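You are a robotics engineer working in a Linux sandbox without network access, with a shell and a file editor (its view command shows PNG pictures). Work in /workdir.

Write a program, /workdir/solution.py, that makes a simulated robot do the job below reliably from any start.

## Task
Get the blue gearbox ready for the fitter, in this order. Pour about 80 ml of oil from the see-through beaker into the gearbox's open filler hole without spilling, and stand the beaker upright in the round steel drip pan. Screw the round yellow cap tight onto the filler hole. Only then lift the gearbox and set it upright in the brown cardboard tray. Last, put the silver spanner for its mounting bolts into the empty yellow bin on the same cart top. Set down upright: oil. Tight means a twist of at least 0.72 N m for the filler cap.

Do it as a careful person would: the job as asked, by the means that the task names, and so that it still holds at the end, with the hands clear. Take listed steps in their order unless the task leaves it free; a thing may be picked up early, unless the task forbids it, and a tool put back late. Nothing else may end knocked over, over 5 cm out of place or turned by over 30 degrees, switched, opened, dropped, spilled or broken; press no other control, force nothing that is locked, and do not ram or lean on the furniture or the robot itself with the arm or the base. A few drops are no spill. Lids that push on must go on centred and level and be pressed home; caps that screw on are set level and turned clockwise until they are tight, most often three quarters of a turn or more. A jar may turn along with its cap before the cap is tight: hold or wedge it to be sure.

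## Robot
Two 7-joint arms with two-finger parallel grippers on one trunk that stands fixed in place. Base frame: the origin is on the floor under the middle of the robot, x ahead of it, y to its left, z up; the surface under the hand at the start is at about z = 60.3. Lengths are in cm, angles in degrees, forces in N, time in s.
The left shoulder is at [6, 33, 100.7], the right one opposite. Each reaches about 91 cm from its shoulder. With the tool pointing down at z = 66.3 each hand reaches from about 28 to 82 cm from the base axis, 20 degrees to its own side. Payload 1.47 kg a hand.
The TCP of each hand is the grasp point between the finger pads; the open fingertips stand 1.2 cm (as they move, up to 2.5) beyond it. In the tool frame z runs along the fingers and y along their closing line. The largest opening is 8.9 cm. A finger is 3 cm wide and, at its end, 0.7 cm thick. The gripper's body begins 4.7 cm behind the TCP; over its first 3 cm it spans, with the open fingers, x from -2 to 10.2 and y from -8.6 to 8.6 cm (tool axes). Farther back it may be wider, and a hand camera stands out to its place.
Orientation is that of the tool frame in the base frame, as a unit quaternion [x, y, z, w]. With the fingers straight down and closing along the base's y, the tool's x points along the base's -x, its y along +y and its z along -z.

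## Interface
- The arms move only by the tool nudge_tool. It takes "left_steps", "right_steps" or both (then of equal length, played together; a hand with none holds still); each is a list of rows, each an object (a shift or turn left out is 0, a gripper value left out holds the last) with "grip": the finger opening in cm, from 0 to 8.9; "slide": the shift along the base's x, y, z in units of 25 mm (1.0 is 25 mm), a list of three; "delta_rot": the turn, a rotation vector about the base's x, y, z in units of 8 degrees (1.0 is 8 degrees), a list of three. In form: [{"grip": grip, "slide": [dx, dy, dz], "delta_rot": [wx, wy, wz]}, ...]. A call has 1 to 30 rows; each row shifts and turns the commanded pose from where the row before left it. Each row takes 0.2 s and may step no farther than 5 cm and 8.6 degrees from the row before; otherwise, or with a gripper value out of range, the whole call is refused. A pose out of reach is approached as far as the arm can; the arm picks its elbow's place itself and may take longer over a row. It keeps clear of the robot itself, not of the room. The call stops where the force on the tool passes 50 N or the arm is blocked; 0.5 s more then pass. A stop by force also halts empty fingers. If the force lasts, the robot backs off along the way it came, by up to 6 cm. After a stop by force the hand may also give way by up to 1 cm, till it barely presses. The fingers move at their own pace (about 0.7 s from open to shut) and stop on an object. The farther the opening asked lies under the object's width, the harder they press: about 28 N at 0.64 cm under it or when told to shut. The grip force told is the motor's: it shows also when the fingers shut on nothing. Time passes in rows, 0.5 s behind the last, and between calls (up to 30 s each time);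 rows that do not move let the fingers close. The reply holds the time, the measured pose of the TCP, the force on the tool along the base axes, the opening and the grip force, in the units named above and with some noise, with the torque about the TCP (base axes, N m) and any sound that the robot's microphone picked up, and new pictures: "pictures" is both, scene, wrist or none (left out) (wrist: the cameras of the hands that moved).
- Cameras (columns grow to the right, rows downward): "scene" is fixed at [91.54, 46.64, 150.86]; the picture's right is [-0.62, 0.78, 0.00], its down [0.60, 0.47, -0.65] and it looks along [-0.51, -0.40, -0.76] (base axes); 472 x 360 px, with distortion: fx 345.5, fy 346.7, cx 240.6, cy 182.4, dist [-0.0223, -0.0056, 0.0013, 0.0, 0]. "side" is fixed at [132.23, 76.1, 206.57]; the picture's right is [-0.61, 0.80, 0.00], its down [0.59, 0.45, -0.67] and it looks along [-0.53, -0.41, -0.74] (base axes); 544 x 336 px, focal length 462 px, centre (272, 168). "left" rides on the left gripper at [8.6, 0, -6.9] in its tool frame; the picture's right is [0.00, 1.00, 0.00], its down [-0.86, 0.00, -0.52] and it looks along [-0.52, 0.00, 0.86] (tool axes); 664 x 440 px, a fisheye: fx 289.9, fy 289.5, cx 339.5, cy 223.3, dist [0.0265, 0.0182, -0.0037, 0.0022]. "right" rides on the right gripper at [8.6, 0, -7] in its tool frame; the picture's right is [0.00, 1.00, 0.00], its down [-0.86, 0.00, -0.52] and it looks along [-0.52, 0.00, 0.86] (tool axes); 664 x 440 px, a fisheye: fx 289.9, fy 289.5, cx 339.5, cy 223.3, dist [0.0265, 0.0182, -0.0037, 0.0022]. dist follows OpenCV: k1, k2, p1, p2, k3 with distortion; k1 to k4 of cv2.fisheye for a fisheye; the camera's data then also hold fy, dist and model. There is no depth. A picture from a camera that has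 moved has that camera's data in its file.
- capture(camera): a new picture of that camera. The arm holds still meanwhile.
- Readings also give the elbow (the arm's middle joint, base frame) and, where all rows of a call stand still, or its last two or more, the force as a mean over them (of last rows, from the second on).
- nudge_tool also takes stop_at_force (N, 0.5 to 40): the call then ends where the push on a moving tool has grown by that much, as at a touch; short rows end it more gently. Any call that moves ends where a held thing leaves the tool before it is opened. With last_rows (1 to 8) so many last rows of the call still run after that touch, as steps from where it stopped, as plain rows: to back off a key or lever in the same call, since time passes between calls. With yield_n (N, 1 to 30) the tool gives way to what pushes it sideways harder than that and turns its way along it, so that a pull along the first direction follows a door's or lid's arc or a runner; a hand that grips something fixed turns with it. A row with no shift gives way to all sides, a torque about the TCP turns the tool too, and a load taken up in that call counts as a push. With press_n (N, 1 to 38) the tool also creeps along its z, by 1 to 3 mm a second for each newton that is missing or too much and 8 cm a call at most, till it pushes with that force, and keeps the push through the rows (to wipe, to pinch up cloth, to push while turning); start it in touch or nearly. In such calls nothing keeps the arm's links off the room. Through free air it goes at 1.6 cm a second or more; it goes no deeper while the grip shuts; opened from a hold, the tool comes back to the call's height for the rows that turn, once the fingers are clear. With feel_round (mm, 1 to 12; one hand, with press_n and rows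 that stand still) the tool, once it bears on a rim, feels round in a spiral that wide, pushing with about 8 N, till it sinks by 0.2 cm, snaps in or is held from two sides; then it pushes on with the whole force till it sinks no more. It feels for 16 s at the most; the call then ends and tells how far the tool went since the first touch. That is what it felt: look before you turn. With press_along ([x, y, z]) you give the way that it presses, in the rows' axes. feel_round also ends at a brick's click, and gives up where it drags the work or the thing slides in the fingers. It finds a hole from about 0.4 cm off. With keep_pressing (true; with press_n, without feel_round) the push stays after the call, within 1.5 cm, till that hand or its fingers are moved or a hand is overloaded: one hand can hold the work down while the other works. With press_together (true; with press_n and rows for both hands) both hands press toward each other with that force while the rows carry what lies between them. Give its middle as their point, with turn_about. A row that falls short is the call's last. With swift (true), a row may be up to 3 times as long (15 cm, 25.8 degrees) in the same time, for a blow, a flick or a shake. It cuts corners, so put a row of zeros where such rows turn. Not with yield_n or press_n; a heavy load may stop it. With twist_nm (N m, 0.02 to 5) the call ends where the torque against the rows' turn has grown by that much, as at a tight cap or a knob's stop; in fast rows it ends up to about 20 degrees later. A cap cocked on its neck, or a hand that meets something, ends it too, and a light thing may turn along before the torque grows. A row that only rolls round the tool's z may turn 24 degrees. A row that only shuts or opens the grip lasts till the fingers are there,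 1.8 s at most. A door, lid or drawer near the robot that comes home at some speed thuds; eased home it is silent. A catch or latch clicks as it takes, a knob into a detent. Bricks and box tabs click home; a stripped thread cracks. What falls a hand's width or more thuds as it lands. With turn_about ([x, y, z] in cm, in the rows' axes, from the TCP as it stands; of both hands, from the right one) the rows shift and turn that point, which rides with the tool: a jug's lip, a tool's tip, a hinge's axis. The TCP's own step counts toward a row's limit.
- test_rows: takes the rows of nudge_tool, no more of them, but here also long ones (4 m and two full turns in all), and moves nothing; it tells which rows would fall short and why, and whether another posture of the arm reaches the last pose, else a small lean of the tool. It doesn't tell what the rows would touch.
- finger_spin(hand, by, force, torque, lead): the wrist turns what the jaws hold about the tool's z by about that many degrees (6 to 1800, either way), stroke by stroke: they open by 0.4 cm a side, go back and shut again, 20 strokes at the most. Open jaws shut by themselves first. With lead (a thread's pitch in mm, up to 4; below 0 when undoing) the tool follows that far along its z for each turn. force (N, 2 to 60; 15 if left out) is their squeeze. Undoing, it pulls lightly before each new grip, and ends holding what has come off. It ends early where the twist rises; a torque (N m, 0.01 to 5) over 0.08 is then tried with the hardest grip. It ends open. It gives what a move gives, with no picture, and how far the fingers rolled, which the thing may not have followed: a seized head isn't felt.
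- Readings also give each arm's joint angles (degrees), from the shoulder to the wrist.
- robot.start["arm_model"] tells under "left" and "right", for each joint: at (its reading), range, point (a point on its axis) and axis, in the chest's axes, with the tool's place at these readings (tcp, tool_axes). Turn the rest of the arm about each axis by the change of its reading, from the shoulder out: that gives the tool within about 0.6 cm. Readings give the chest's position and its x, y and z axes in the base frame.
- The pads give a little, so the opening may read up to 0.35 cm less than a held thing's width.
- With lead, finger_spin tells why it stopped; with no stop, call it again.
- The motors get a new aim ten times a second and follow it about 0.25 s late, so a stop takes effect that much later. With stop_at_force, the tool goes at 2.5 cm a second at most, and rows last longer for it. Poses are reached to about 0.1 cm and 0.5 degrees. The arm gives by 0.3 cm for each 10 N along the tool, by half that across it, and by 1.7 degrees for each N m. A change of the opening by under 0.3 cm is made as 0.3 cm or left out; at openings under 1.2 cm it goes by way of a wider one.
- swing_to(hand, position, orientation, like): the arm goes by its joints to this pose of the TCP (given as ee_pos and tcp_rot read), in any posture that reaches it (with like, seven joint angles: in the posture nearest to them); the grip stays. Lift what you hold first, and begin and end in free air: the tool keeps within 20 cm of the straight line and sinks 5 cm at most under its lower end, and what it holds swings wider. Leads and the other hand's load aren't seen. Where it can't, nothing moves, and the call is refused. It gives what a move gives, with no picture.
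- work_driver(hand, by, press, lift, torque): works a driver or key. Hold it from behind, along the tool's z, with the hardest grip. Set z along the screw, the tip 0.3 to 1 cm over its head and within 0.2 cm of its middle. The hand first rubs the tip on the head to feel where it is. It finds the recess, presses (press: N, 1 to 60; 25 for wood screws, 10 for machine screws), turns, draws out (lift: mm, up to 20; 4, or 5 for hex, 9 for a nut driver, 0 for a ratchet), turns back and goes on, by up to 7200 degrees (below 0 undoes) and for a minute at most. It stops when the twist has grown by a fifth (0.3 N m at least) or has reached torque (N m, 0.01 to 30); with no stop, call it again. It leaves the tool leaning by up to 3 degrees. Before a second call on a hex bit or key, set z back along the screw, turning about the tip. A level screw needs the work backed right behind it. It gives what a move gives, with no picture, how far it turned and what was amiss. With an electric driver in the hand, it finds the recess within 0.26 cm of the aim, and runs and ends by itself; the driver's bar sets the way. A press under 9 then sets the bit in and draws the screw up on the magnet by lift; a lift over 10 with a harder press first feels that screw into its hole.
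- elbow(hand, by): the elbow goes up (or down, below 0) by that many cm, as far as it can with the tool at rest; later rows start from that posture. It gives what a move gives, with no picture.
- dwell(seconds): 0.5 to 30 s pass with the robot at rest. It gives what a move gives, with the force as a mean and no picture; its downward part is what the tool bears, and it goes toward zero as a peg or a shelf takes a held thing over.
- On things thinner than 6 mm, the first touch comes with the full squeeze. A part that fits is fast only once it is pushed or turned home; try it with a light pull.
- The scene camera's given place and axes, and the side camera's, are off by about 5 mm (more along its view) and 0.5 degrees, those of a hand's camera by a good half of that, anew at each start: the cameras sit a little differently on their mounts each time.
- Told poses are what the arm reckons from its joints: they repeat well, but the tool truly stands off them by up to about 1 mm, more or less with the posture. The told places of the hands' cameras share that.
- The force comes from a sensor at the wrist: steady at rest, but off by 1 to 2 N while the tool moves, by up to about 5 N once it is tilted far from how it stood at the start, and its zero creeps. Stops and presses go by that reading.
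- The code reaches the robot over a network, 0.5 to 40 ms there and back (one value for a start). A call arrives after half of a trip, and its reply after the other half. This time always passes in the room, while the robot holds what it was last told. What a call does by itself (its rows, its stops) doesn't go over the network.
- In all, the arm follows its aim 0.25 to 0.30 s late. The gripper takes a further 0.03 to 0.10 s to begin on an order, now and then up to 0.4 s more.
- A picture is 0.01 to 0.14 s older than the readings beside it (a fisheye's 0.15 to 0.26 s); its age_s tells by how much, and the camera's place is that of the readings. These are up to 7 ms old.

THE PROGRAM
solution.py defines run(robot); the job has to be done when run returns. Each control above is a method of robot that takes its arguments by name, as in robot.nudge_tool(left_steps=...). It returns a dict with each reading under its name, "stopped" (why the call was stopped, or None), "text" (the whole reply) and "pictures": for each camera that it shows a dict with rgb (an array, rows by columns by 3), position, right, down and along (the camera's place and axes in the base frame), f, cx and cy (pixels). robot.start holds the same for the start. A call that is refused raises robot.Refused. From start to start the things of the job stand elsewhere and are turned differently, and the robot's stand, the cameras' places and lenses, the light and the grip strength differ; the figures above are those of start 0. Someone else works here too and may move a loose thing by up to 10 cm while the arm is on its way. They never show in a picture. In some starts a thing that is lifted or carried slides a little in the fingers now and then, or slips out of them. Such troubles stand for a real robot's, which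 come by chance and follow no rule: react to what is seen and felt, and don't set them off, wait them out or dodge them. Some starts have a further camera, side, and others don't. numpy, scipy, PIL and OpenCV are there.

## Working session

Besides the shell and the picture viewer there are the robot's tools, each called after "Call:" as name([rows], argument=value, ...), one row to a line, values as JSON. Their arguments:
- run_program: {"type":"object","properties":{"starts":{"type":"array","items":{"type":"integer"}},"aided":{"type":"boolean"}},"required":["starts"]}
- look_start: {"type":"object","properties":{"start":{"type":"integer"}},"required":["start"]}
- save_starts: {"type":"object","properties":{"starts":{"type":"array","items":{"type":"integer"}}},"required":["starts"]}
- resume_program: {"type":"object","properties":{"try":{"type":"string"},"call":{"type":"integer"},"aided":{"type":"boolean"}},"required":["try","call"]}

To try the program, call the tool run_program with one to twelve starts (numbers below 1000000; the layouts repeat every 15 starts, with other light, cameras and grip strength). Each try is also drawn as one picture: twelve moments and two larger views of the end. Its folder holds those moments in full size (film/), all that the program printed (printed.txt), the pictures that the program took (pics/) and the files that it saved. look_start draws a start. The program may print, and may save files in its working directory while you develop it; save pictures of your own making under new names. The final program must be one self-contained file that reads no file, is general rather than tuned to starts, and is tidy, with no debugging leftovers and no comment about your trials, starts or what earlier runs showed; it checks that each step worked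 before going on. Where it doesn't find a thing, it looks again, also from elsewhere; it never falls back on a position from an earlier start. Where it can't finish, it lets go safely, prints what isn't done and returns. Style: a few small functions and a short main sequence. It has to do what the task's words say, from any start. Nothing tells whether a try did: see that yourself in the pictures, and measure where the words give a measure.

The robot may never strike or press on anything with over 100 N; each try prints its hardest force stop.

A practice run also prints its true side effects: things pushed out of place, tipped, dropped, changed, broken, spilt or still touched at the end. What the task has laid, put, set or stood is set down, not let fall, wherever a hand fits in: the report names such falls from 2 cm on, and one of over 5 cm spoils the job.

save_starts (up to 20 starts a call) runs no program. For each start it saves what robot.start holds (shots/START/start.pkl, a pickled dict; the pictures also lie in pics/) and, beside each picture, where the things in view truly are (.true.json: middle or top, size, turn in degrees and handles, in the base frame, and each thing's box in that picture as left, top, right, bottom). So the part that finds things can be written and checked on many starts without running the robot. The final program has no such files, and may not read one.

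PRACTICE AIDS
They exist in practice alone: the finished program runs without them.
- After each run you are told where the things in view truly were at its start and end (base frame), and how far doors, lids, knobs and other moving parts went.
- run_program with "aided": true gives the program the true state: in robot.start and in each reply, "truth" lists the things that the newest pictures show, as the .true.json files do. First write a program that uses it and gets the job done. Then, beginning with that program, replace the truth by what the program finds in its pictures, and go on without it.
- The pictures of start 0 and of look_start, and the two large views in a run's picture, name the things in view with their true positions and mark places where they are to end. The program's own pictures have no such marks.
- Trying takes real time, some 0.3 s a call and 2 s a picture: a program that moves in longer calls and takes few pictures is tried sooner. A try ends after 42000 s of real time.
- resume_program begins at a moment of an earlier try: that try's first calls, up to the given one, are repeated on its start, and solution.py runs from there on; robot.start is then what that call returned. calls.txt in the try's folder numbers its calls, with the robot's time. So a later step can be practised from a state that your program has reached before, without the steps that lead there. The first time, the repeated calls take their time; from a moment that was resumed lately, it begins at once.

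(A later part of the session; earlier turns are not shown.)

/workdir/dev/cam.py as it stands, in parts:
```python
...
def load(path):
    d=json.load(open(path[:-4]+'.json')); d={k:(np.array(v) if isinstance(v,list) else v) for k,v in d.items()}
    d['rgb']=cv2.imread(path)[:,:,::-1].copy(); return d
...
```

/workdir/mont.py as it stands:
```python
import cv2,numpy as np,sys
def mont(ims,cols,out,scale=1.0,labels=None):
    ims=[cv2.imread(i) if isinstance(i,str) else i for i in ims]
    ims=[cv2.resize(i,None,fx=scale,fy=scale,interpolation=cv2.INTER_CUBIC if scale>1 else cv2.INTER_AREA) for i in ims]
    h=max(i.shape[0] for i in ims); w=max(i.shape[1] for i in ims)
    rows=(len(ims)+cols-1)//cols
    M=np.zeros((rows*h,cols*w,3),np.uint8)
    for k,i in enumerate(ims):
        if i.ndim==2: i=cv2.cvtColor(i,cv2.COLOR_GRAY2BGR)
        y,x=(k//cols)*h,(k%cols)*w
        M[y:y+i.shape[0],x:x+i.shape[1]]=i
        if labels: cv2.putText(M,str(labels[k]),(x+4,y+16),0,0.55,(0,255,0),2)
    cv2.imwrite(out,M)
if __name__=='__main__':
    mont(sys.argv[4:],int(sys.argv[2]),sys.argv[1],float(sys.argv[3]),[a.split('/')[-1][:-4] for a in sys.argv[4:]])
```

Call:
run_program(starts=[3], aided=true)

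```text
start 3: the program ran to its end; ended at 366 s after 165 calls; force stops 0; side effects: oil cup is still touched; picture: runs/013_start3/film.png
truly, at the start (base frame, cm): oil beaker middle [72.3, 22.2, 66.3], turned -15.0 degrees; worm gearbox middle [38.3, 5.4, 66.2], turned -1.0 degrees; wash beaker top [37.6, 26.9, 60.7], turned -88.0 degrees; kit tray top [64.6, 2.6, 60.7], turned 180.0 degrees; spanner middle [47.1, 36.5, 60.7], turned 1.0 degrees; parts bin middle [75.4, 37.9, 66.8], turned -90.0 degrees; filler cap middle [60.0, -13.1, 61.1], turned -90.0 degrees; kit tray middle [64.6, 2.6, 62.8], turned 180.0 degrees; cleaning pan middle [37.6, 26.9, 63.3], turned -88.0 degrees
truly, at the end (base frame, cm): oil beaker middle [32.5, 1.6, 80.1], turned -56.0 degrees; worm gearbox middle [38.3, 5.4, 66.2], turned -1.0 degrees; wash beaker top [37.6, 26.9, 60.7], turned -88.0 degrees; kit tray top [64.6, 2.6, 60.7], turned 180.0 degrees; spanner middle [47.1, 36.5, 60.7], turned 1.0 degrees; parts bin middle [75.4, 37.9, 66.8], turned -90.0 degrees; cleaning pan middle [37.6, 26.9, 63.3], turned -88.0 degrees; filler cap middle [60.0, -13.1, 61.1], turned -90.0 degrees; kit tray middle [64.6, 2.6, 62.8], turned 180.0 degrees
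truly, parts that move: tool cart first drawer slides from 0 (shut) to 460 (open) mm: 0 at the start, 0 to 0 on the way, 0 at the end; tool cart second drawer slides from 0 (shut) to 460 (open) mm: 0 at the start, 0 to 0 on the way, 0 at the end
7 52 137] | R0 [42.0 -45.0 100.0 0.1 0.1 -0.0] F[0.2 -0.5 -0.3] T[0.07 0.03 0.0] w8.88 g0.1 q[0 -19 -16 130 -6 68 -14]
   TRUTH beaker [ 29.3   0.7 -66. ] -> [ 32.5   1.6 -56. ] z 80.2
   FIND_RIM [ 0.58 -0.05  2.72]
   MEASURE_OIL (np.float64(102.99482833160428), array([ 0.58, -0.05,  2.72]))
   cost 0.6 pour
   PLAN_POUR 15
#154 t334 pour_oil/pour/peek/travel/rise/go/go/follow/play  | L2 [32.0 1.5 86.3 15.1 45.0 -0.2] F[-0.1 0.2 -1.5] T[0.0 0.01 -0.01] w6.75 g20.4 q[48 -1 21 144 -62 52 132]
#155 t337 pour_oil/pour/peek/travel/go/go/follow/play  | L10 [35.5 -12.0 86.3 15.1 45.0 -0.2] F[-0.2 0.4 -1.3] T[-0.02 0.01 -0.03] w6.75 g20.3 q[55 22 19 114 -63 63 128]
   TRUTH beaker [ 32.5   1.6 -56. ] -> [ 36.1 -11.9 -56. ] z 83.1
  FIND gearbox pour_oil/pour/peek/relocate/find v38 z86 err [ 0.11 -0.13  0.96] sure 1.64 (0.4s)
   cost 0.6 pour
   PLAN_POUR 15
#158 t341 pour_oil/pour/travel/go/go/follow/play  | L10 [31.9 1.5 86.3 15.1 45.1 -0.2] F[0.0 0.4 -1.0] T[-0.03 0.05 -0.03] w6.75 g20.6 q[51 -1 19 144 -62 52 131]
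#159 t347 pour_oil/pour/lean/follow/play  | L27 [31.8 1.4 76.5 14.7 -17.0 -0.3] F[-0.2 -0.2 -1.0] T[0.06 -0.12 -0.02] w6.75 g20.5 q[20 17 24 134 12 39 49]
   TRUTH beaker [ 36.1 -11.9 -56. ] -> [ 29.3   0.7 -66. ] z 74.5
   FIND_RIM [ 0.57 -0.06  2.68]
  REFINE gearbox pour_oil/pour/in_place/refine v39 z77 err [ 0.07 -0.08  0.74] share 0.59
#162 t352 pour_oil/pour/lean/follow/play  | L16 [32.1 1.7 76.6 15.1 -25.2 -0.0] F[-0.3 -0.3 -1.1] T[0.09 -0.15 -0.03] w6.75 g20.3 q[16 21 25 130 16 47 43]
#163 t358 pour_oil/pour dwell | L0 [32.1 1.7 76.6 15.1 -25.2 -0.0] F[-0.2 -0.3 -1.0] T[0.09 -0.12 -0.03] w6.75 g20.5 q[16 21 25 130 16 47 43] | R0 [42.0 -45.0 100.0 0.1 0.1 -0.0] F[0.3 -0.5 -0.2] T[0.07 0.02 0.0] w8.88 g0.0 q[0 -19 -16 130 -6 68 -14]
#164 t360 pour_oil/pour/lean/follow/play  | L5 [31.8 1.5 76.5 15.2 -17.1 0.1] F[-0.2 -0.2 -1.2] T[0.06 -0.11 -0.02] w6.75 g19.9 q[20 17 24 134 12 39 50]
#165 t366 pour_oil/pour/lean/follow/play  | L26 [31.9 1.5 83.4 15.1 45.1 0.2] F[0.0 0.0 -1.0] T[0.0 0.06 0.02] w6.75 g20.9 q[51 4 18 144 -67 52 137]
Traceback (most recent call last):
  File "solution.py", line 1052, in run
    try: (globals().get('trial') or _run)(robot)
         ~~~~~~~~~~~~~~~~~~~~~~~~~~~~~~~~^^^^^^^
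  File "solution.py", line 991, in run
    step(cell)
    ~~~~^^^^^^
  File "solution.py", line 743, in pour_oil
    raise Failed("the oil does not flow as it should")
<run_path>.Failed: the oil does not flow as it should
real 2142 calls 165 pics 40
```

```bash
cd /workdir; grep -v '^#' runs/013_start3/printed.txt | cut -c1-200 | head -120; wc -l solution.py src/*
```

```text
  FIND pan survey/find v3 z92 err [0.03 0.21 0.  ] sure 1.47 (1.1s)
  FIND gearbox survey/find v3 z92 err [0.22 0.21 1.36] sure 1.87 (2.5s)
  FIND spanner survey/find v3 z92 err [ 0.16  0.24 -0.28] sure 2.03 (0.6s)
  FIND tray survey/find v3 z92 err [-0.01  0.08  0.15] sure 2.09 (0.5s)
  FIND cap survey/find v3 z92 err [0.21 0.1  0.  ] sure 2.16 (1.0s)
  FIND bin survey/find v3 z92 err [ 0.53 -0.03  0.24] sure 2.23 (1.1s)
  FIND beaker survey/find v3 z92 err [0.24 0.39 0.  ] sure 1.62 (1.3s)
  FIND gearbox calibrate_cameras/relocate/find v4 z90 err [-0.03 -0.49  0.5 ] sure 2.27 (0.4s)
  FIND gearbox calibrate_cameras/relocate/find v9 z90 err [0.3  0.02 0.86] sure 2.16 (0.4s)
  FIND pan survey/find v17 z92 err [-0.18 -0.27  0.  ] sure 1.50 (1.5s)
  FIND gearbox survey/find v17 z92 err [ 0.12 -0.24  1.77] sure 1.91 (3.3s)
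  FIND spanner survey/find v17 z92 err [-0.13 -0.24 -0.3 ] sure 1.99 (0.8s)
  FIND tray survey/find v17 z92 err [-0.2  -0.23 -0.02] sure 2.11 (0.7s)
  FIND cap survey/find v17 z92 err [ 0.04 -0.01  0.  ] sure 2.21 (1.4s)
  FIND bin survey/find v17 z92 err [-0.6  -0.5   0.19] sure 2.26 (1.6s)
  FIND beaker survey/find v17 z92 err [-0.11 -0.09  0.  ] sure 1.71 (1.6s)
   cost 1.6 hold the beaker
  FIND beaker pour_oil/approach/relocate/find v18 z86 err [-0.03 -0.1   0.  ] sure 1.49 (0.2s)
  REFINE beaker pour_oil/approach/in_place/refine v19 z80 err [-0.01 -0.05  0.  ] share 0.61
  REFINE beaker pour_oil/approach/in_place/refine v20 z74 err [-0.03 -0.04  0.  ] share 0.60
  REFINE beaker pour_oil/approach/in_place/refine v21 z70 err [-0.05 -0.04  0.  ] share 0.64
   FIND_RIM [ 0.56 -0.04  2.75]
   MEASURE_OIL (np.float64(176.90709257936447), array([ 0.56, -0.04,  2.75]))
   cost 0.6 pour
   PLAN_POUR 15
   TRUTH beaker [ 72.4  22.1 -15. ] -> [ 36.2 -12.  -56. ] z 83.2
  FIND gearbox pour_oil/pour/peek/relocate/find v23 z86 err [ 0.07 -0.11  1.04] sure 1.62 (0.5s)
   cost 0.6 pour
   PLAN_POUR 15
   TRUTH beaker [ 36.2 -12.  -56. ] -> [ 29.2   0.7 -63. ] z 74.0
   FIND_RIM [ 0.53 -0.05  2.69]
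  REFINE gearbox pour_oil/pour/in_place/refine v24 z76 err [ 0.07 -0.05  2.36] share 0.61
   TRUTH beaker [ 29.2   0.7 -63. ] -> [ 32.5   1.6 -56. ] z 80.1
   FIND_RIM [ 0.57 -0.04  2.73]
   MEASURE_OIL (np.float64(115.26573503852842), array([ 0.57, -0.04,  2.73]))
   cost 0.6 pour
   PLAN_POUR 15
   TRUTH beaker [ 32.5   1.6 -56. ] -> [ 36.1 -11.9 -56. ] z 83.1
  FIND gearbox pour_oil/pour/peek/relocate/find v26 z86 err [ 0.09 -0.09  0.9 ] sure 1.61 (0.5s)
   cost 0.6 pour
   PLAN_POUR 15
   TRUTH beaker [ 36.1 -11.9 -56. ] -> [ 29.2   0.7 -65. ] z 74.4
   FIND_RIM [ 0.54 -0.04  2.69]
  REFINE gearbox pour_oil/pour/in_place/refine v27 z76 err [ 0.07 -0.06  0.67] share 0.56
   TRUTH beaker [ 29.2   0.7 -65. ] -> [ 32.6   1.7 -56. ] z 80.2
   FIND_RIM [ 0.58 -0.07  2.73]
   MEASURE_OIL (np.float64(109.11728934290456), array([ 0.58, -0.07,  2.73]))
   cost 0.6 pour
   PLAN_POUR 15
   TRUTH beaker [ 32.6   1.7 -56. ] -> [ 36.2 -11.9 -56. ] z 83.1
  FIND gearbox pour_oil/pour/peek/relocate/find v29 z86 err [ 0.08 -0.12  0.96] sure 1.63 (0.5s)
   cost 0.6 pour
   PLAN_POUR 15
   TRUTH beaker [ 36.2 -11.9 -56. ] -> [ 29.2   0.7 -65. ] z 74.4
   FIND_RIM [ 0.56 -0.06  2.69]
  REFINE gearbox pour_oil/pour/in_place/refine v30 z76 err [ 0.08 -0.07  0.64] share 0.57
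   TRUTH beaker [ 29.2   0.7 -65. ] -> [ 32.4   1.6 -56. ] z 80.2
   FIND_RIM [ 0.56 -0.08  2.7 ]
   MEASURE_OIL (np.float64(104.21724440646753), array([ 0.56, -0.08,  2.7 ]))
   cost 0.6 pour
   PLAN_POUR 15
   TRUTH beaker [ 32.4   1.6 -56. ] -> [ 36.1 -11.9 -56. ] z 83.0
  FIND gearbox pour_oil/pour/peek/relocate/find v32 z86 err [ 0.06 -0.11  0.96] sure 1.63 (0.4s)
   cost 0.6 pour
   PLAN_POUR 15
   TRUTH beaker [ 36.1 -11.9 -56. ] -> [ 29.2   0.8 -66. ] z 74.5
   FIND_RIM [ 0.56 -0.08  2.7 ]
  REFINE gearbox pour_oil/pour/in_place/refine v33 z76 err [ 0.07 -0.08  1.86] share 0.57
   TRUTH beaker [ 29.2   0.8 -66. ] -> [ 32.5   1.6 -56. ] z 80.1
   FIND_RIM [ 0.54 -0.05  2.72]
   MEASURE_OIL (np.float64(104.21724440646753), array([ 0.54, -0.05,  2.72]))
   cost 0.6 pour
   PLAN_POUR 15
   TRUTH beaker [ 32.5   1.6 -56. ] -> [ 36.1 -12.  -56. ] z 83.1
  FIND gearbox pour_oil/pour/peek/relocate/find v35 z86 err [ 0.09 -0.11  0.88] sure 1.66 (0.4s)
   cost 0.6 pour
   PLAN_POUR 15
   TRUTH beaker [ 36.1 -12.  -56. ] -> [ 29.3   0.7 -66. ] z 74.4
   FIND_RIM [ 0.55 -0.05  2.68]
  REFINE gearbox pour_oil/pour/in_place/refine v36 z76 err [ 0.05 -0.07  1.8 ] share 0.57
   TRUTH beaker [ 29.3   0.7 -66. ] -> [ 32.5   1.6 -56. ] z 80.2
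   FIND_RIM [ 0.58 -0.05  2.72]
   MEASURE_OIL (np.float64(102.99482833160428), array([ 0.58, -0.05,  2.72]))
   cost 0.6 pour
   PLAN_POUR 15
   TRUTH beaker [ 32.5   1.6 -56. ] -> [ 36.1 -11.9 -56. ] z 83.1
  FIND gearbox pour_oil/pour/peek/relocate/find v38 z86 err [ 0.11 -0.13  0.96] sure 1.64 (0.4s)
   cost 0.6 pour
   PLAN_POUR 15
   TRUTH beaker [ 36.1 -11.9 -56. ] -> [ 29.3   0.7 -66. ] z 74.5
   FIND_RIM [ 0.57 -0.06  2.68]
  REFINE gearbox pour_oil/pour/in_place/refine v39 z77 err [ 0.07 -0.08  0.74] share 0.59
Traceback (most recent call last):
  File "solution.py", line 1052, in run
    try: (globals().get('trial') or _run)(robot)
         ~~~~~~~~~~~~~~~~~~~~~~~~~~~~~~~~^^^^^^^
  File "solution.py", line 991, in run
    step(cell)
    ~~~~^^^^^^
  File "solution.py", line 743, in pour_oil
    raise Failed("the oil does not flow as it should")
<run_path>.Failed: the oil does not flow as it should
real 2142 calls 165 pics 40
 1054 solution.py
   97 src/a_head.py
  195 src/b_vision.py
   54 src/c_room.py
  155 src/d_robot.py
   89 src/e_look.py
  153 src/f_oil.py
   80 src/g_cap.py
  117 src/h_carry.py
   34 src/i_spanner.py
   17 src/j_main.py
 2045 total
```

View /workdir/runs/013_start3/film.png

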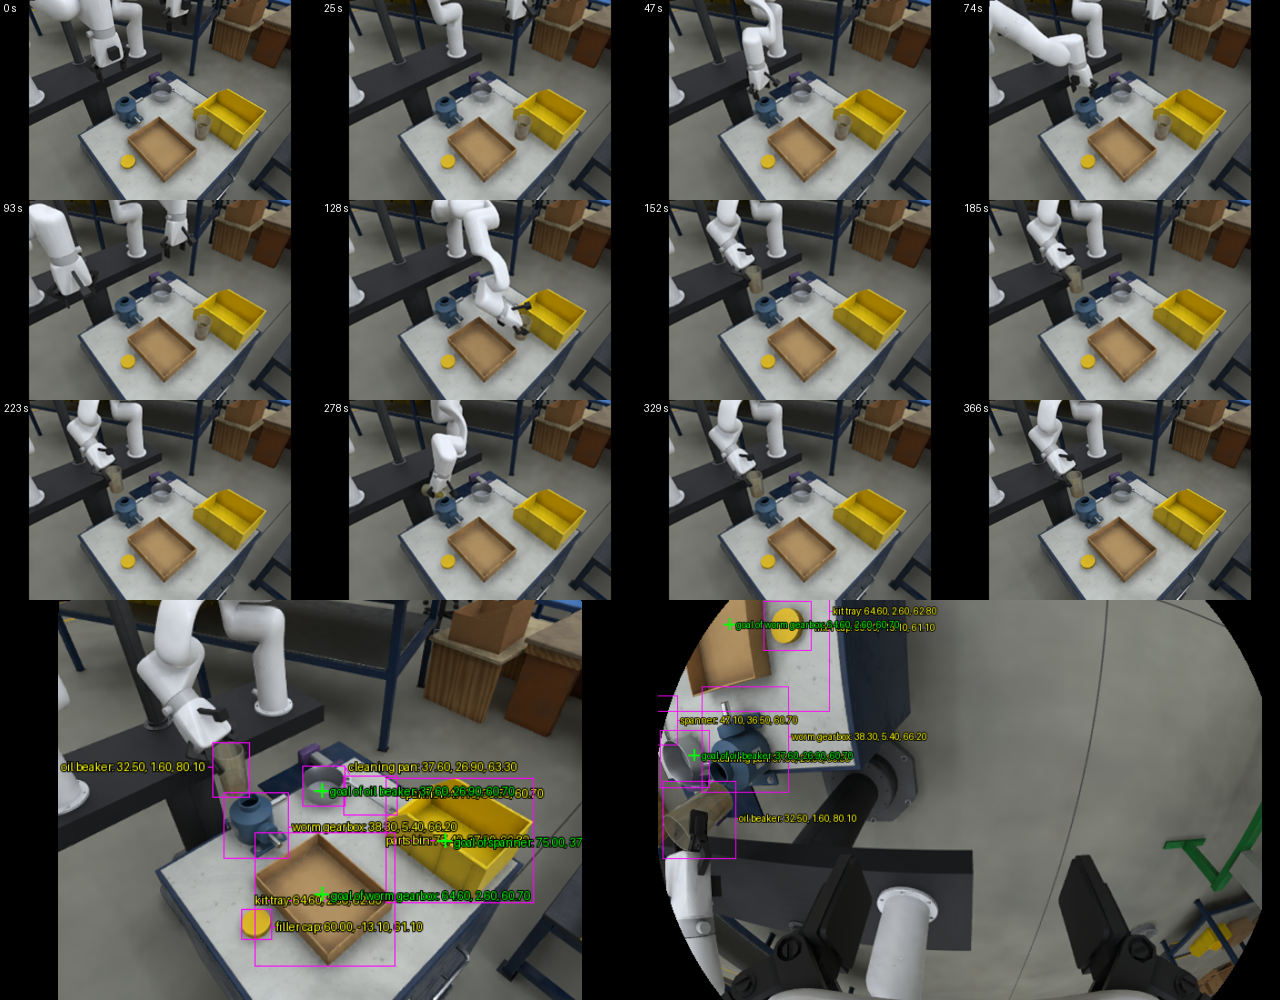

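```bash
cd /workdir; grep -E 'dwell' runs/013_start3/printed.txt | cut -c1-150; grep '^#' runs/013_start3/printed.txt | cut -c1-190 | sed -n 1,48p; cat > dev/show.py <<'E'
import sys,pickle,cv2,numpy as np
sys.path.insert(0,'/workdir')
from mont import mont
L=pickle.load(open(f'/workdir/runs/{sys.argv[1]}/log.pkl','rb'))
ims=[]
for i in sys.argv[4:]:
    im=np.ascontiguousarray(L[int(i)]['pic']['rgb'][:,:,::-1]); cv2.putText(im,f"{i} {L[int(i)]['who'][-40:]}",(5,15),0,.5,(0,255,0)); ims.append(im)
mont(ims,int(sys.argv[2]),'/workdir/v/a.png',float(sys.argv[3]))
E
python3 dev/show.py 013_start3 3 0.9 0 14 21 22 24 25
```

```text
#76 t138 pour_oil/measure_oil dwell | L0 [72.0 21.7 86.4 55.8 45.1 0.0] F[-0.2 0.2 -1.9] T[-0.07 0.0 -0.04] w6.75 g21.0 q[20 40 2 86 -57 58 111] | R0 
#88 t172 pour_oil/pour dwell | L0 [32.1 1.6 76.6 14.8 -24.6 0.3] F[0.1 -0.1 -0.9] T[0.04 -0.1 -0.02] w6.75 g20.2 q[13 22 28 130 14 46 45] | R0 [42.0 -
#91 t182 pour_oil/measure_oil dwell | L0 [32.0 1.6 83.4 14.9 44.9 -0.1] F[0.0 0.1 -1.3] T[-0.01 0.04 0.01] w6.75 g20.1 q[48 4 21 144 -67 52 137] | R0 
#103 t210 pour_oil/pour dwell | L0 [32.1 1.7 76.6 14.8 -25.4 -0.2] F[-0.2 -0.1 -1.0] T[0.04 -0.14 -0.02] w6.75 g20.1 q[13 22 29 130 15 47 44] | R0 [42
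#106 t220 pour_oil/measure_oil dwell | L0 [32.0 1.6 83.4 14.9 44.9 -0.1] F[0.0 0.3 -1.2] T[-0.03 0.03 -0.01] w6.75 g20.6 q[48 4 21 144 -67 51 137] | R
#118 t247 pour_oil/pour dwell | L0 [32.2 1.7 76.6 14.9 -25.7 0.3] F[-0.1 -0.1 -1.1] T[0.04 -0.13 -0.03] w6.75 g20.0 q[13 22 28 129 14 47 45] | R0 [42.
#121 t257 pour_oil/measure_oil dwell | L0 [31.9 1.6 83.5 15.2 44.7 0.1] F[-0.1 0.2 -1.0] T[-0.03 0.04 -0.02] w6.75 g20.5 q[47 4 22 144 -66 52 137] | R
#133 t284 pour_oil/pour dwell | L0 [32.1 1.6 76.6 14.8 -25.5 0.2] F[-0.3 -0.2 -1.1] T[0.07 -0.14 -0.03] w6.75 g20.0 q[14 22 27 129 15 47 44] | R0 [42.
#136 t294 pour_oil/measure_oil dwell | L0 [32.0 1.6 83.4 14.9 45.0 0.3] F[0.0 0.2 -1.0] T[-0.02 0.05 0.0] w6.75 g20.6 q[49 4 20 144 -67 52 137] | R0 [
#148 t322 pour_oil/pour dwell | L0 [32.1 1.6 76.6 14.8 -25.1 0.1] F[-0.2 -0.4 -0.7] T[0.1 -0.15 -0.04] w6.75 g19.8 q[13 22 28 129 14 47 44] | R0 [42.0
#151 t331 pour_oil/measure_oil dwell | L0 [32.0 1.6 83.4 15.1 45.0 -0.2] F[-0.1 0.1 -1.0] T[-0.02 0.05 0.0] w6.75 g20.6 q[48 4 21 144 -67 52 137] | R0
#163 t358 pour_oil/pour dwell | L0 [32.1 1.7 76.6 15.1 -25.2 -0.0] F[-0.2 -0.3 -1.0] T[0.09 -0.12 -0.03] w6.75 g20.5 q[16 21 25 130 16 47 43] | R0 [42
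#1 t4 survey/swing swing_to | L0 [47.0 27.0 95.0 0.0 -0.2 0.0] F[0.0 0.0 0.5] T[0.0 0.0 0.0] w8.88 g0.1 q[11 -9 -3 130 0 60 9]
#2 t8 survey/swing swing_to | R0 [47.0 -19.1 95.0 0.0 0.0 0.0] F[0.3 -0.2 0.0] T[0.04 0.05 0.01] w8.88 g0.0 q[17 -6 2 126 0 59 19]
#7 t12 survey/go/follow/play  | L6 [64.0 22.0 92.0 0.1 28.0 0.1] F[-0.3 0.0 0.3] T[0.0 -0.02 0.01] w8.88 g0.0 q[14 11 -3 122 -15 20 24] | R6 [64.0 -14.0 92.0 -0.1 28.0 0.1] F[0.0 0.3 0.0] T[
#12 t26 survey/go/follow/play  | L13 [42.0 45.0 100.0 0.2 0.3 -0.2] F[0.0 0.1 0.3] T[-0.02 0.0 0.0] w8.88 g0.0 q[-4 -19 -13 130 -4 68 -14] | R13 [42.0 -45.0 100.0 0.0 0.1 0.1] F[0.3 0.1 0.3]
#13 t29 calibrate_cameras/go/go/follow/play  | L16 [39.2 23.9 95.0 -77.3 -0.2 0.0] F[-0.1 0.3 0.2] T[-0.05 -0.02 0.0] w8.88 g0.0 q[20 -23 -4 143 -2 61 -60]
#14 t33 calibrate_cameras/go/go/follow/play  | L16 [36.4 2.9 90.0 -155.0 -0.0 -0.2] F[-0.2 -0.2 0.1] T[0.02 -0.03 0.0] w8.88 g0.0 q[40 -3 4 132 0 51 -110]
#17 t36 calibrate_cameras/go/go/follow/play  | L5 [36.1 2.2 78.0 -155.4 -0.3 0.2] F[-0.3 -0.1 0.4] T[0.02 -0.04 0.0] w8.88 g0.0 q[40 12 5 137 -2 30 -108]
#20 t42 calibrate_cameras/go/go/follow/play  | L20 [35.5 8.6 78.0 -55.5 0.5 0.1] F[-0.4 0.1 0.0] T[-0.02 -0.06 0.0] w8.88 g0.1 q[45 5 -5 148 1 27 -17]
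#23 t47 calibrate_cameras/go/go/follow/play  | L17 [36.1 2.3 78.0 24.2 0.0 0.1] F[-0.3 -0.1 0.1] T[0.01 -0.04 0.0] w8.88 g0.1 q[59 13 -13 137 6 31 66]
#26 t50 calibrate_cameras/go/go/follow/play  | L9 [29.0 2.3 90.1 64.6 -0.2 -0.3] F[0.0 0.1 0.1] T[-0.02 0.0 0.0] w8.88 g0.0 q[63 -12 -10 141 -2 50 120]
#29 t55 calibrate_cameras/travel/go/go/follow/play  | L16 [42.0 45.0 100.0 0.2 -0.2 -0.3] F[-0.1 -0.1 0.1] T[0.0 -0.02 0.0] w8.88 g0.1 q[54 -41 -58 128 -34 80 12]
#30 t59 calibrate_cameras/go/go/follow/play  | R17 [36.1 2.3 90.2 -60.7 0.0 -0.3] F[0.2 -0.4 0.1] T[0.07 0.02 0.01] w8.88 g0.1 q[16 4 34 124 -3 53 112]
#33 t62 calibrate_cameras/go/go/follow/play  | R5 [36.5 2.8 78.0 -60.3 -0.1 -0.1] F[0.1 -0.4 -0.2] T[0.07 0.0 0.0] w8.88 g0.1 q[21 20 28 128 -16 35 122]
#36 t68 calibrate_cameras/go/go/follow/play  | R20 [30.1 1.5 78.0 39.6 -0.1 0.1] F[0.2 -0.3 -0.4] T[0.05 0.02 0.0] w8.88 g0.1 q[4 17 50 138 -24 33 33]
#39 t73 calibrate_cameras/go/go/follow/play  | R16 [36.5 2.8 78.1 119.3 0.1 0.1] F[0.1 -0.5 -0.3] T[0.07 0.01 0.0] w8.88 g0.1 q[-7 33 58 126 -42 43 -40]
#42 t76 calibrate_cameras/go/go/follow/play  | R9 [37.1 -4.3 90.1 159.9 -0.2 -0.0] F[0.2 -0.1 0.2] T[0.03 0.03 0.0] w8.88 g0.0 q[-51 31 100 131 -36 60 -90]
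#45 t81 calibrate_cameras/travel/go/go/follow/play  | R16 [39.5 -24.7 95.1 79.9 0.2 0.0] F[0.2 -0.4 -0.2] T[0.06 0.02 0.01] w8.88 g0.2 q[-103 42 127 140 -34 71 -36]
#46 t85 calibrate_cameras/travel/go/go/follow/play  | R16 [42.0 -45.0 100.1 0.1 0.0 0.1] F[0.1 -0.5 -0.3] T[0.08 0.02 0.0] w8.88 g0.0 q[-131 36 125 128 -30 77 8]
#47 t87 survey/swing swing_to | L0 [47.0 27.0 94.9 -0.1 -0.1 0.2] F[-0.2 -0.2 0.5] T[0.04 -0.03 0.0] w8.88 g0.1 q[8 -9 0 130 0 59 8]
#48 t91 survey/swing swing_to | R0 [47.0 -19.0 95.0 0.0 0.0 -0.3] F[0.2 -0.7 -0.2] T[0.1 0.02 -0.01] w8.88 g0.1 q[18 -6 2 126 0 60 19]
#53 t95 survey/go/follow/play  | L7 [64.1 22.0 92.0 0.0 28.0 -0.4] F[-0.1 0.0 0.2] T[0.02 -0.01 0.03] w8.88 g0.0 q[11 11 0 122 -15 20 24] | R7 [64.0 -14.0 92.0 0.1 28.0 0.4] F[-0.1 -0.4 0.0]
#58 t111 survey/go/follow/play  | L13 [42.0 45.1 100.1 -0.2 -0.2 -0.0] F[-0.3 -0.3 0.2] T[0.06 -0.05 0.01] w8.88 g0.1 q[-5 -19 -12 130 -4 69 -15] | R13 [42.0 -45.1 100.0 0.1 0.1 -0.0] F[0.3 
#59 t112 pour_oil/grip  | L1 [42.0 45.0 100.1 -0.2 -0.2 0.1] F[-0.3 -0.6 0.2] T[0.09 -0.05 0.01] w8.88 g0.0 q[-5 -19 -12 130 -4 69 -15]
#60 t115 pour_oil/approach/travel/go/go/follow/play  | L16 [72.0 21.7 86.3 64.0 45.0 -0.2] F[0.1 0.0 0.2] T[-0.05 0.01 0.01] w8.88 g0.0 q[21 45 3 78 -53 66 114]
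#63 t120 pour_oil/approach/play  | L10 [72.0 21.6 79.5 60.2 45.1 -0.0] F[0.1 0.0 0.6] T[-0.08 0.03 0.01] w8.88 g0.0 q[21 49 1 81 -57 58 118]
#66 t124 pour_oil/approach/play  | L7 [72.0 21.7 74.4 60.2 45.1 -0.0] F[0.2 0.1 0.4] T[-0.06 0.03 0.01] w8.88 g0.1 q[21 55 0 79 -58 55 121]
#69 t128 pour_oil/approach/play  | L7 [72.0 21.7 69.5 55.8 45.1 0.1] F[-0.1 0.1 0.3] T[-0.05 0.0 -0.01] w8.88 g0.1 q[22 60 -2 79 -62 49 123]
#72 t130 pour_oil/approach/go/follow/play  | L1 [72.0 21.7 69.5 55.8 45.1 0.1] F[0.0 0.1 0.3] T[-0.06 0.01 -0.01] w8.88 g0.0 q[22 60 -2 79 -62 49 123]
#73 t132 pour_oil/take_up/grip  | L1 [72.0 21.7 69.5 55.3 45.1 0.2] F[0.5 -0.1 0.6] T[-0.05 0.08 0.03] w6.75 g20.9 q[22 60 -2 80 -63 49 123]
#74 t133 pour_oil/take_up/go/go/follow/play  | L4 [72.0 21.8 71.5 55.3 45.1 0.2] F[0.0 0.1 -1.9] T[-0.05 0.01 -0.01] w6.75 g20.4 q[22 57 -2 81 -62 49 122]
#75 t136 pour_oil/take_up/rise/go/go/follow/play  | L10 [72.0 21.7 86.3 55.8 45.1 0.0] F[-0.3 0.3 -1.8] T[-0.08 -0.01 -0.05] w6.75 g20.5 q[20 40 2 86 -57 58 111]
#76 t138 pour_oil/measure_oil dwell | L0 [72.0 21.7 86.4 55.8 45.1 0.0] F[-0.2 0.2 -1.9] T[-0.07 0.0 -0.04] w6.75 g21.0 q[20 40 2 86 -57 58 111] | R0 [42.0 -45.0 100.0 0.1 0.1 -0.0] F[0.2 -0
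#79 t144 pour_oil/pour/peek/travel/go/go/follow/play  | L17 [53.8 4.8 86.3 35.2 44.9 -0.2] F[-0.1 0.2 -1.8] T[-0.05 0.03 -0.01] w6.75 g20.8 q[35 22 10 115 -64 56 123]
#80 t148 pour_oil/pour/peek/travel/go/go/follow/play  | L17 [35.6 -12.1 86.3 14.6 44.8 -0.1] F[0.1 0.4 -2.1] T[-0.04 0.03 -0.01] w6.75 g20.4 q[52 23 22 114 -64 63 128]
#83 t152 pour_oil/pour/travel/go/go/follow/play  | L10 [31.9 1.5 86.2 15.1 45.2 0.2] F[-0.3 0.2 -2.2] T[0.0 -0.01 0.0] w6.75 g20.6 q[48 -1 22 144 -62 53 132]
#84 t158 pour_oil/pour/lean/follow/play  | L24 [31.4 1.4 76.3 15.1 -7.7 -0.3] F[-0.1 -0.4 -1.6] T[0.09 -0.11 -0.01] w6.75 g20.6 q[23 14 25 140 2 31 61]
#87 t165 pour_oil/pour/lean/follow/play  | L29 [32.1 1.6 76.6 14.8 -24.6 0.3] F[0.2 -0.1 -1.1] T[0.04 -0.09 -0.03] w6.75 g20.9 q[13 22 28 130 14 46 45]
#88 t172 pour_oil/pour dwell | L0 [32.1 1.6 76.6 14.8 -24.6 0.3] F[0.1 -0.1 -0.9] T[0.04 -0.1 -0.02] w6.75 g20.2 q[13 22 28 130 14 46 45] | R0 [42.0 -45.0 100.0 0.1 0.1 -0.0] F[0.3 -0.2 0.3]
#89 t174 pour_oil/pour/lean/follow/play  | L9 [31.4 1.5 76.4 15.1 -7.7 -0.1] F[-0.2 -0.2 -0.9] T[0.06 -0.11 -0.01] w6.75 g19.7 q[23 14 25 140 2 31 61]
#90 t179 pour_oil/pour/lean/follow/play  | L22 [31.9 1.6 83.4 15.0 45.0 -0.0] F[-0.2 0.2 -1.2] T[-0.03 0.03 0.0] w6.75 g20.8 q[48 4 21 144 -67 52 137]
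#91 t182 pour_oil/measure_oil dwell | L0 [32.0 1.6 83.4 14.9 44.9 -0.1] F[0.0 0.1 -1.3] T[-0.01 0.04 0.01] w6.75 g20.1 q[48 4 21 144 -67 52 137] | R0 [42.0 -45.0 100.0 0.1 0.1 -0.0] F[0.2 -0
#94 t185 pour_oil/pour/peek/travel/rise/go/go/follow/play  | L2 [32.0 1.6 86.2 14.9 44.9 -0.1] F[-0.1 0.3 -1.3] T[-0.04 0.03 -0.02] w6.75 g20.3 q[48 -1 22 144 -62 52 131]
#95 t188 pour_oil/pour/peek/travel/go/go/follow/play  | L10 [35.5 -12.0 86.3 15.0 45.0 -0.0] F[0.0 0.0 -1.1] T[-0.01 0.06 0.02] w6.75 g20.2 q[52 23 22 114 -64 64 128]
#98 t192 pour_oil/pour/travel/go/go/follow/play  | L10 [32.0 1.6 86.3 14.9 44.9 -0.1] F[0.1 0.0 -1.1] T[-0.01 0.05 0.02] w6.75 g20.0 q[47 -1 22 144 -62 52 131]
#99 t198 pour_oil/pour/lean/follow/play  | L27 [31.7 1.4 76.5 14.9 -15.3 0.1] F[-0.1 0.1 -1.1] T[0.01 -0.11 -0.01] w6.75 g20.9 q[18 17 28 135 9 38 52]
#102 t203 pour_oil/pour/lean/follow/play  | L18 [32.1 1.7 76.6 14.8 -25.4 -0.3] F[-0.3 -0.1 -1.2] T[0.05 -0.14 -0.02] w6.75 g20.6 q[12 22 29 130 15 47 44]
#103 t210 pour_oil/pour dwell | L0 [32.1 1.7 76.6 14.8 -25.4 -0.2] F[-0.2 -0.1 -1.0] T[0.04 -0.14 -0.02] w6.75 g20.1 q[13 22 29 130 15 47 44] | R0 [42.0 -45.0 100.0 0.1 0.1 -0.0] F[0.1 -0.2 
#104 t212 pour_oil/pour/lean/follow/play  | L6 [31.7 1.4 76.4 15.3 -15.2 0.1] F[-0.2 -0.1 -1.3] T[0.03 -0.11 -0.02] w6.75 g20.5 q[18 17 27 135 9 37 53]
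```

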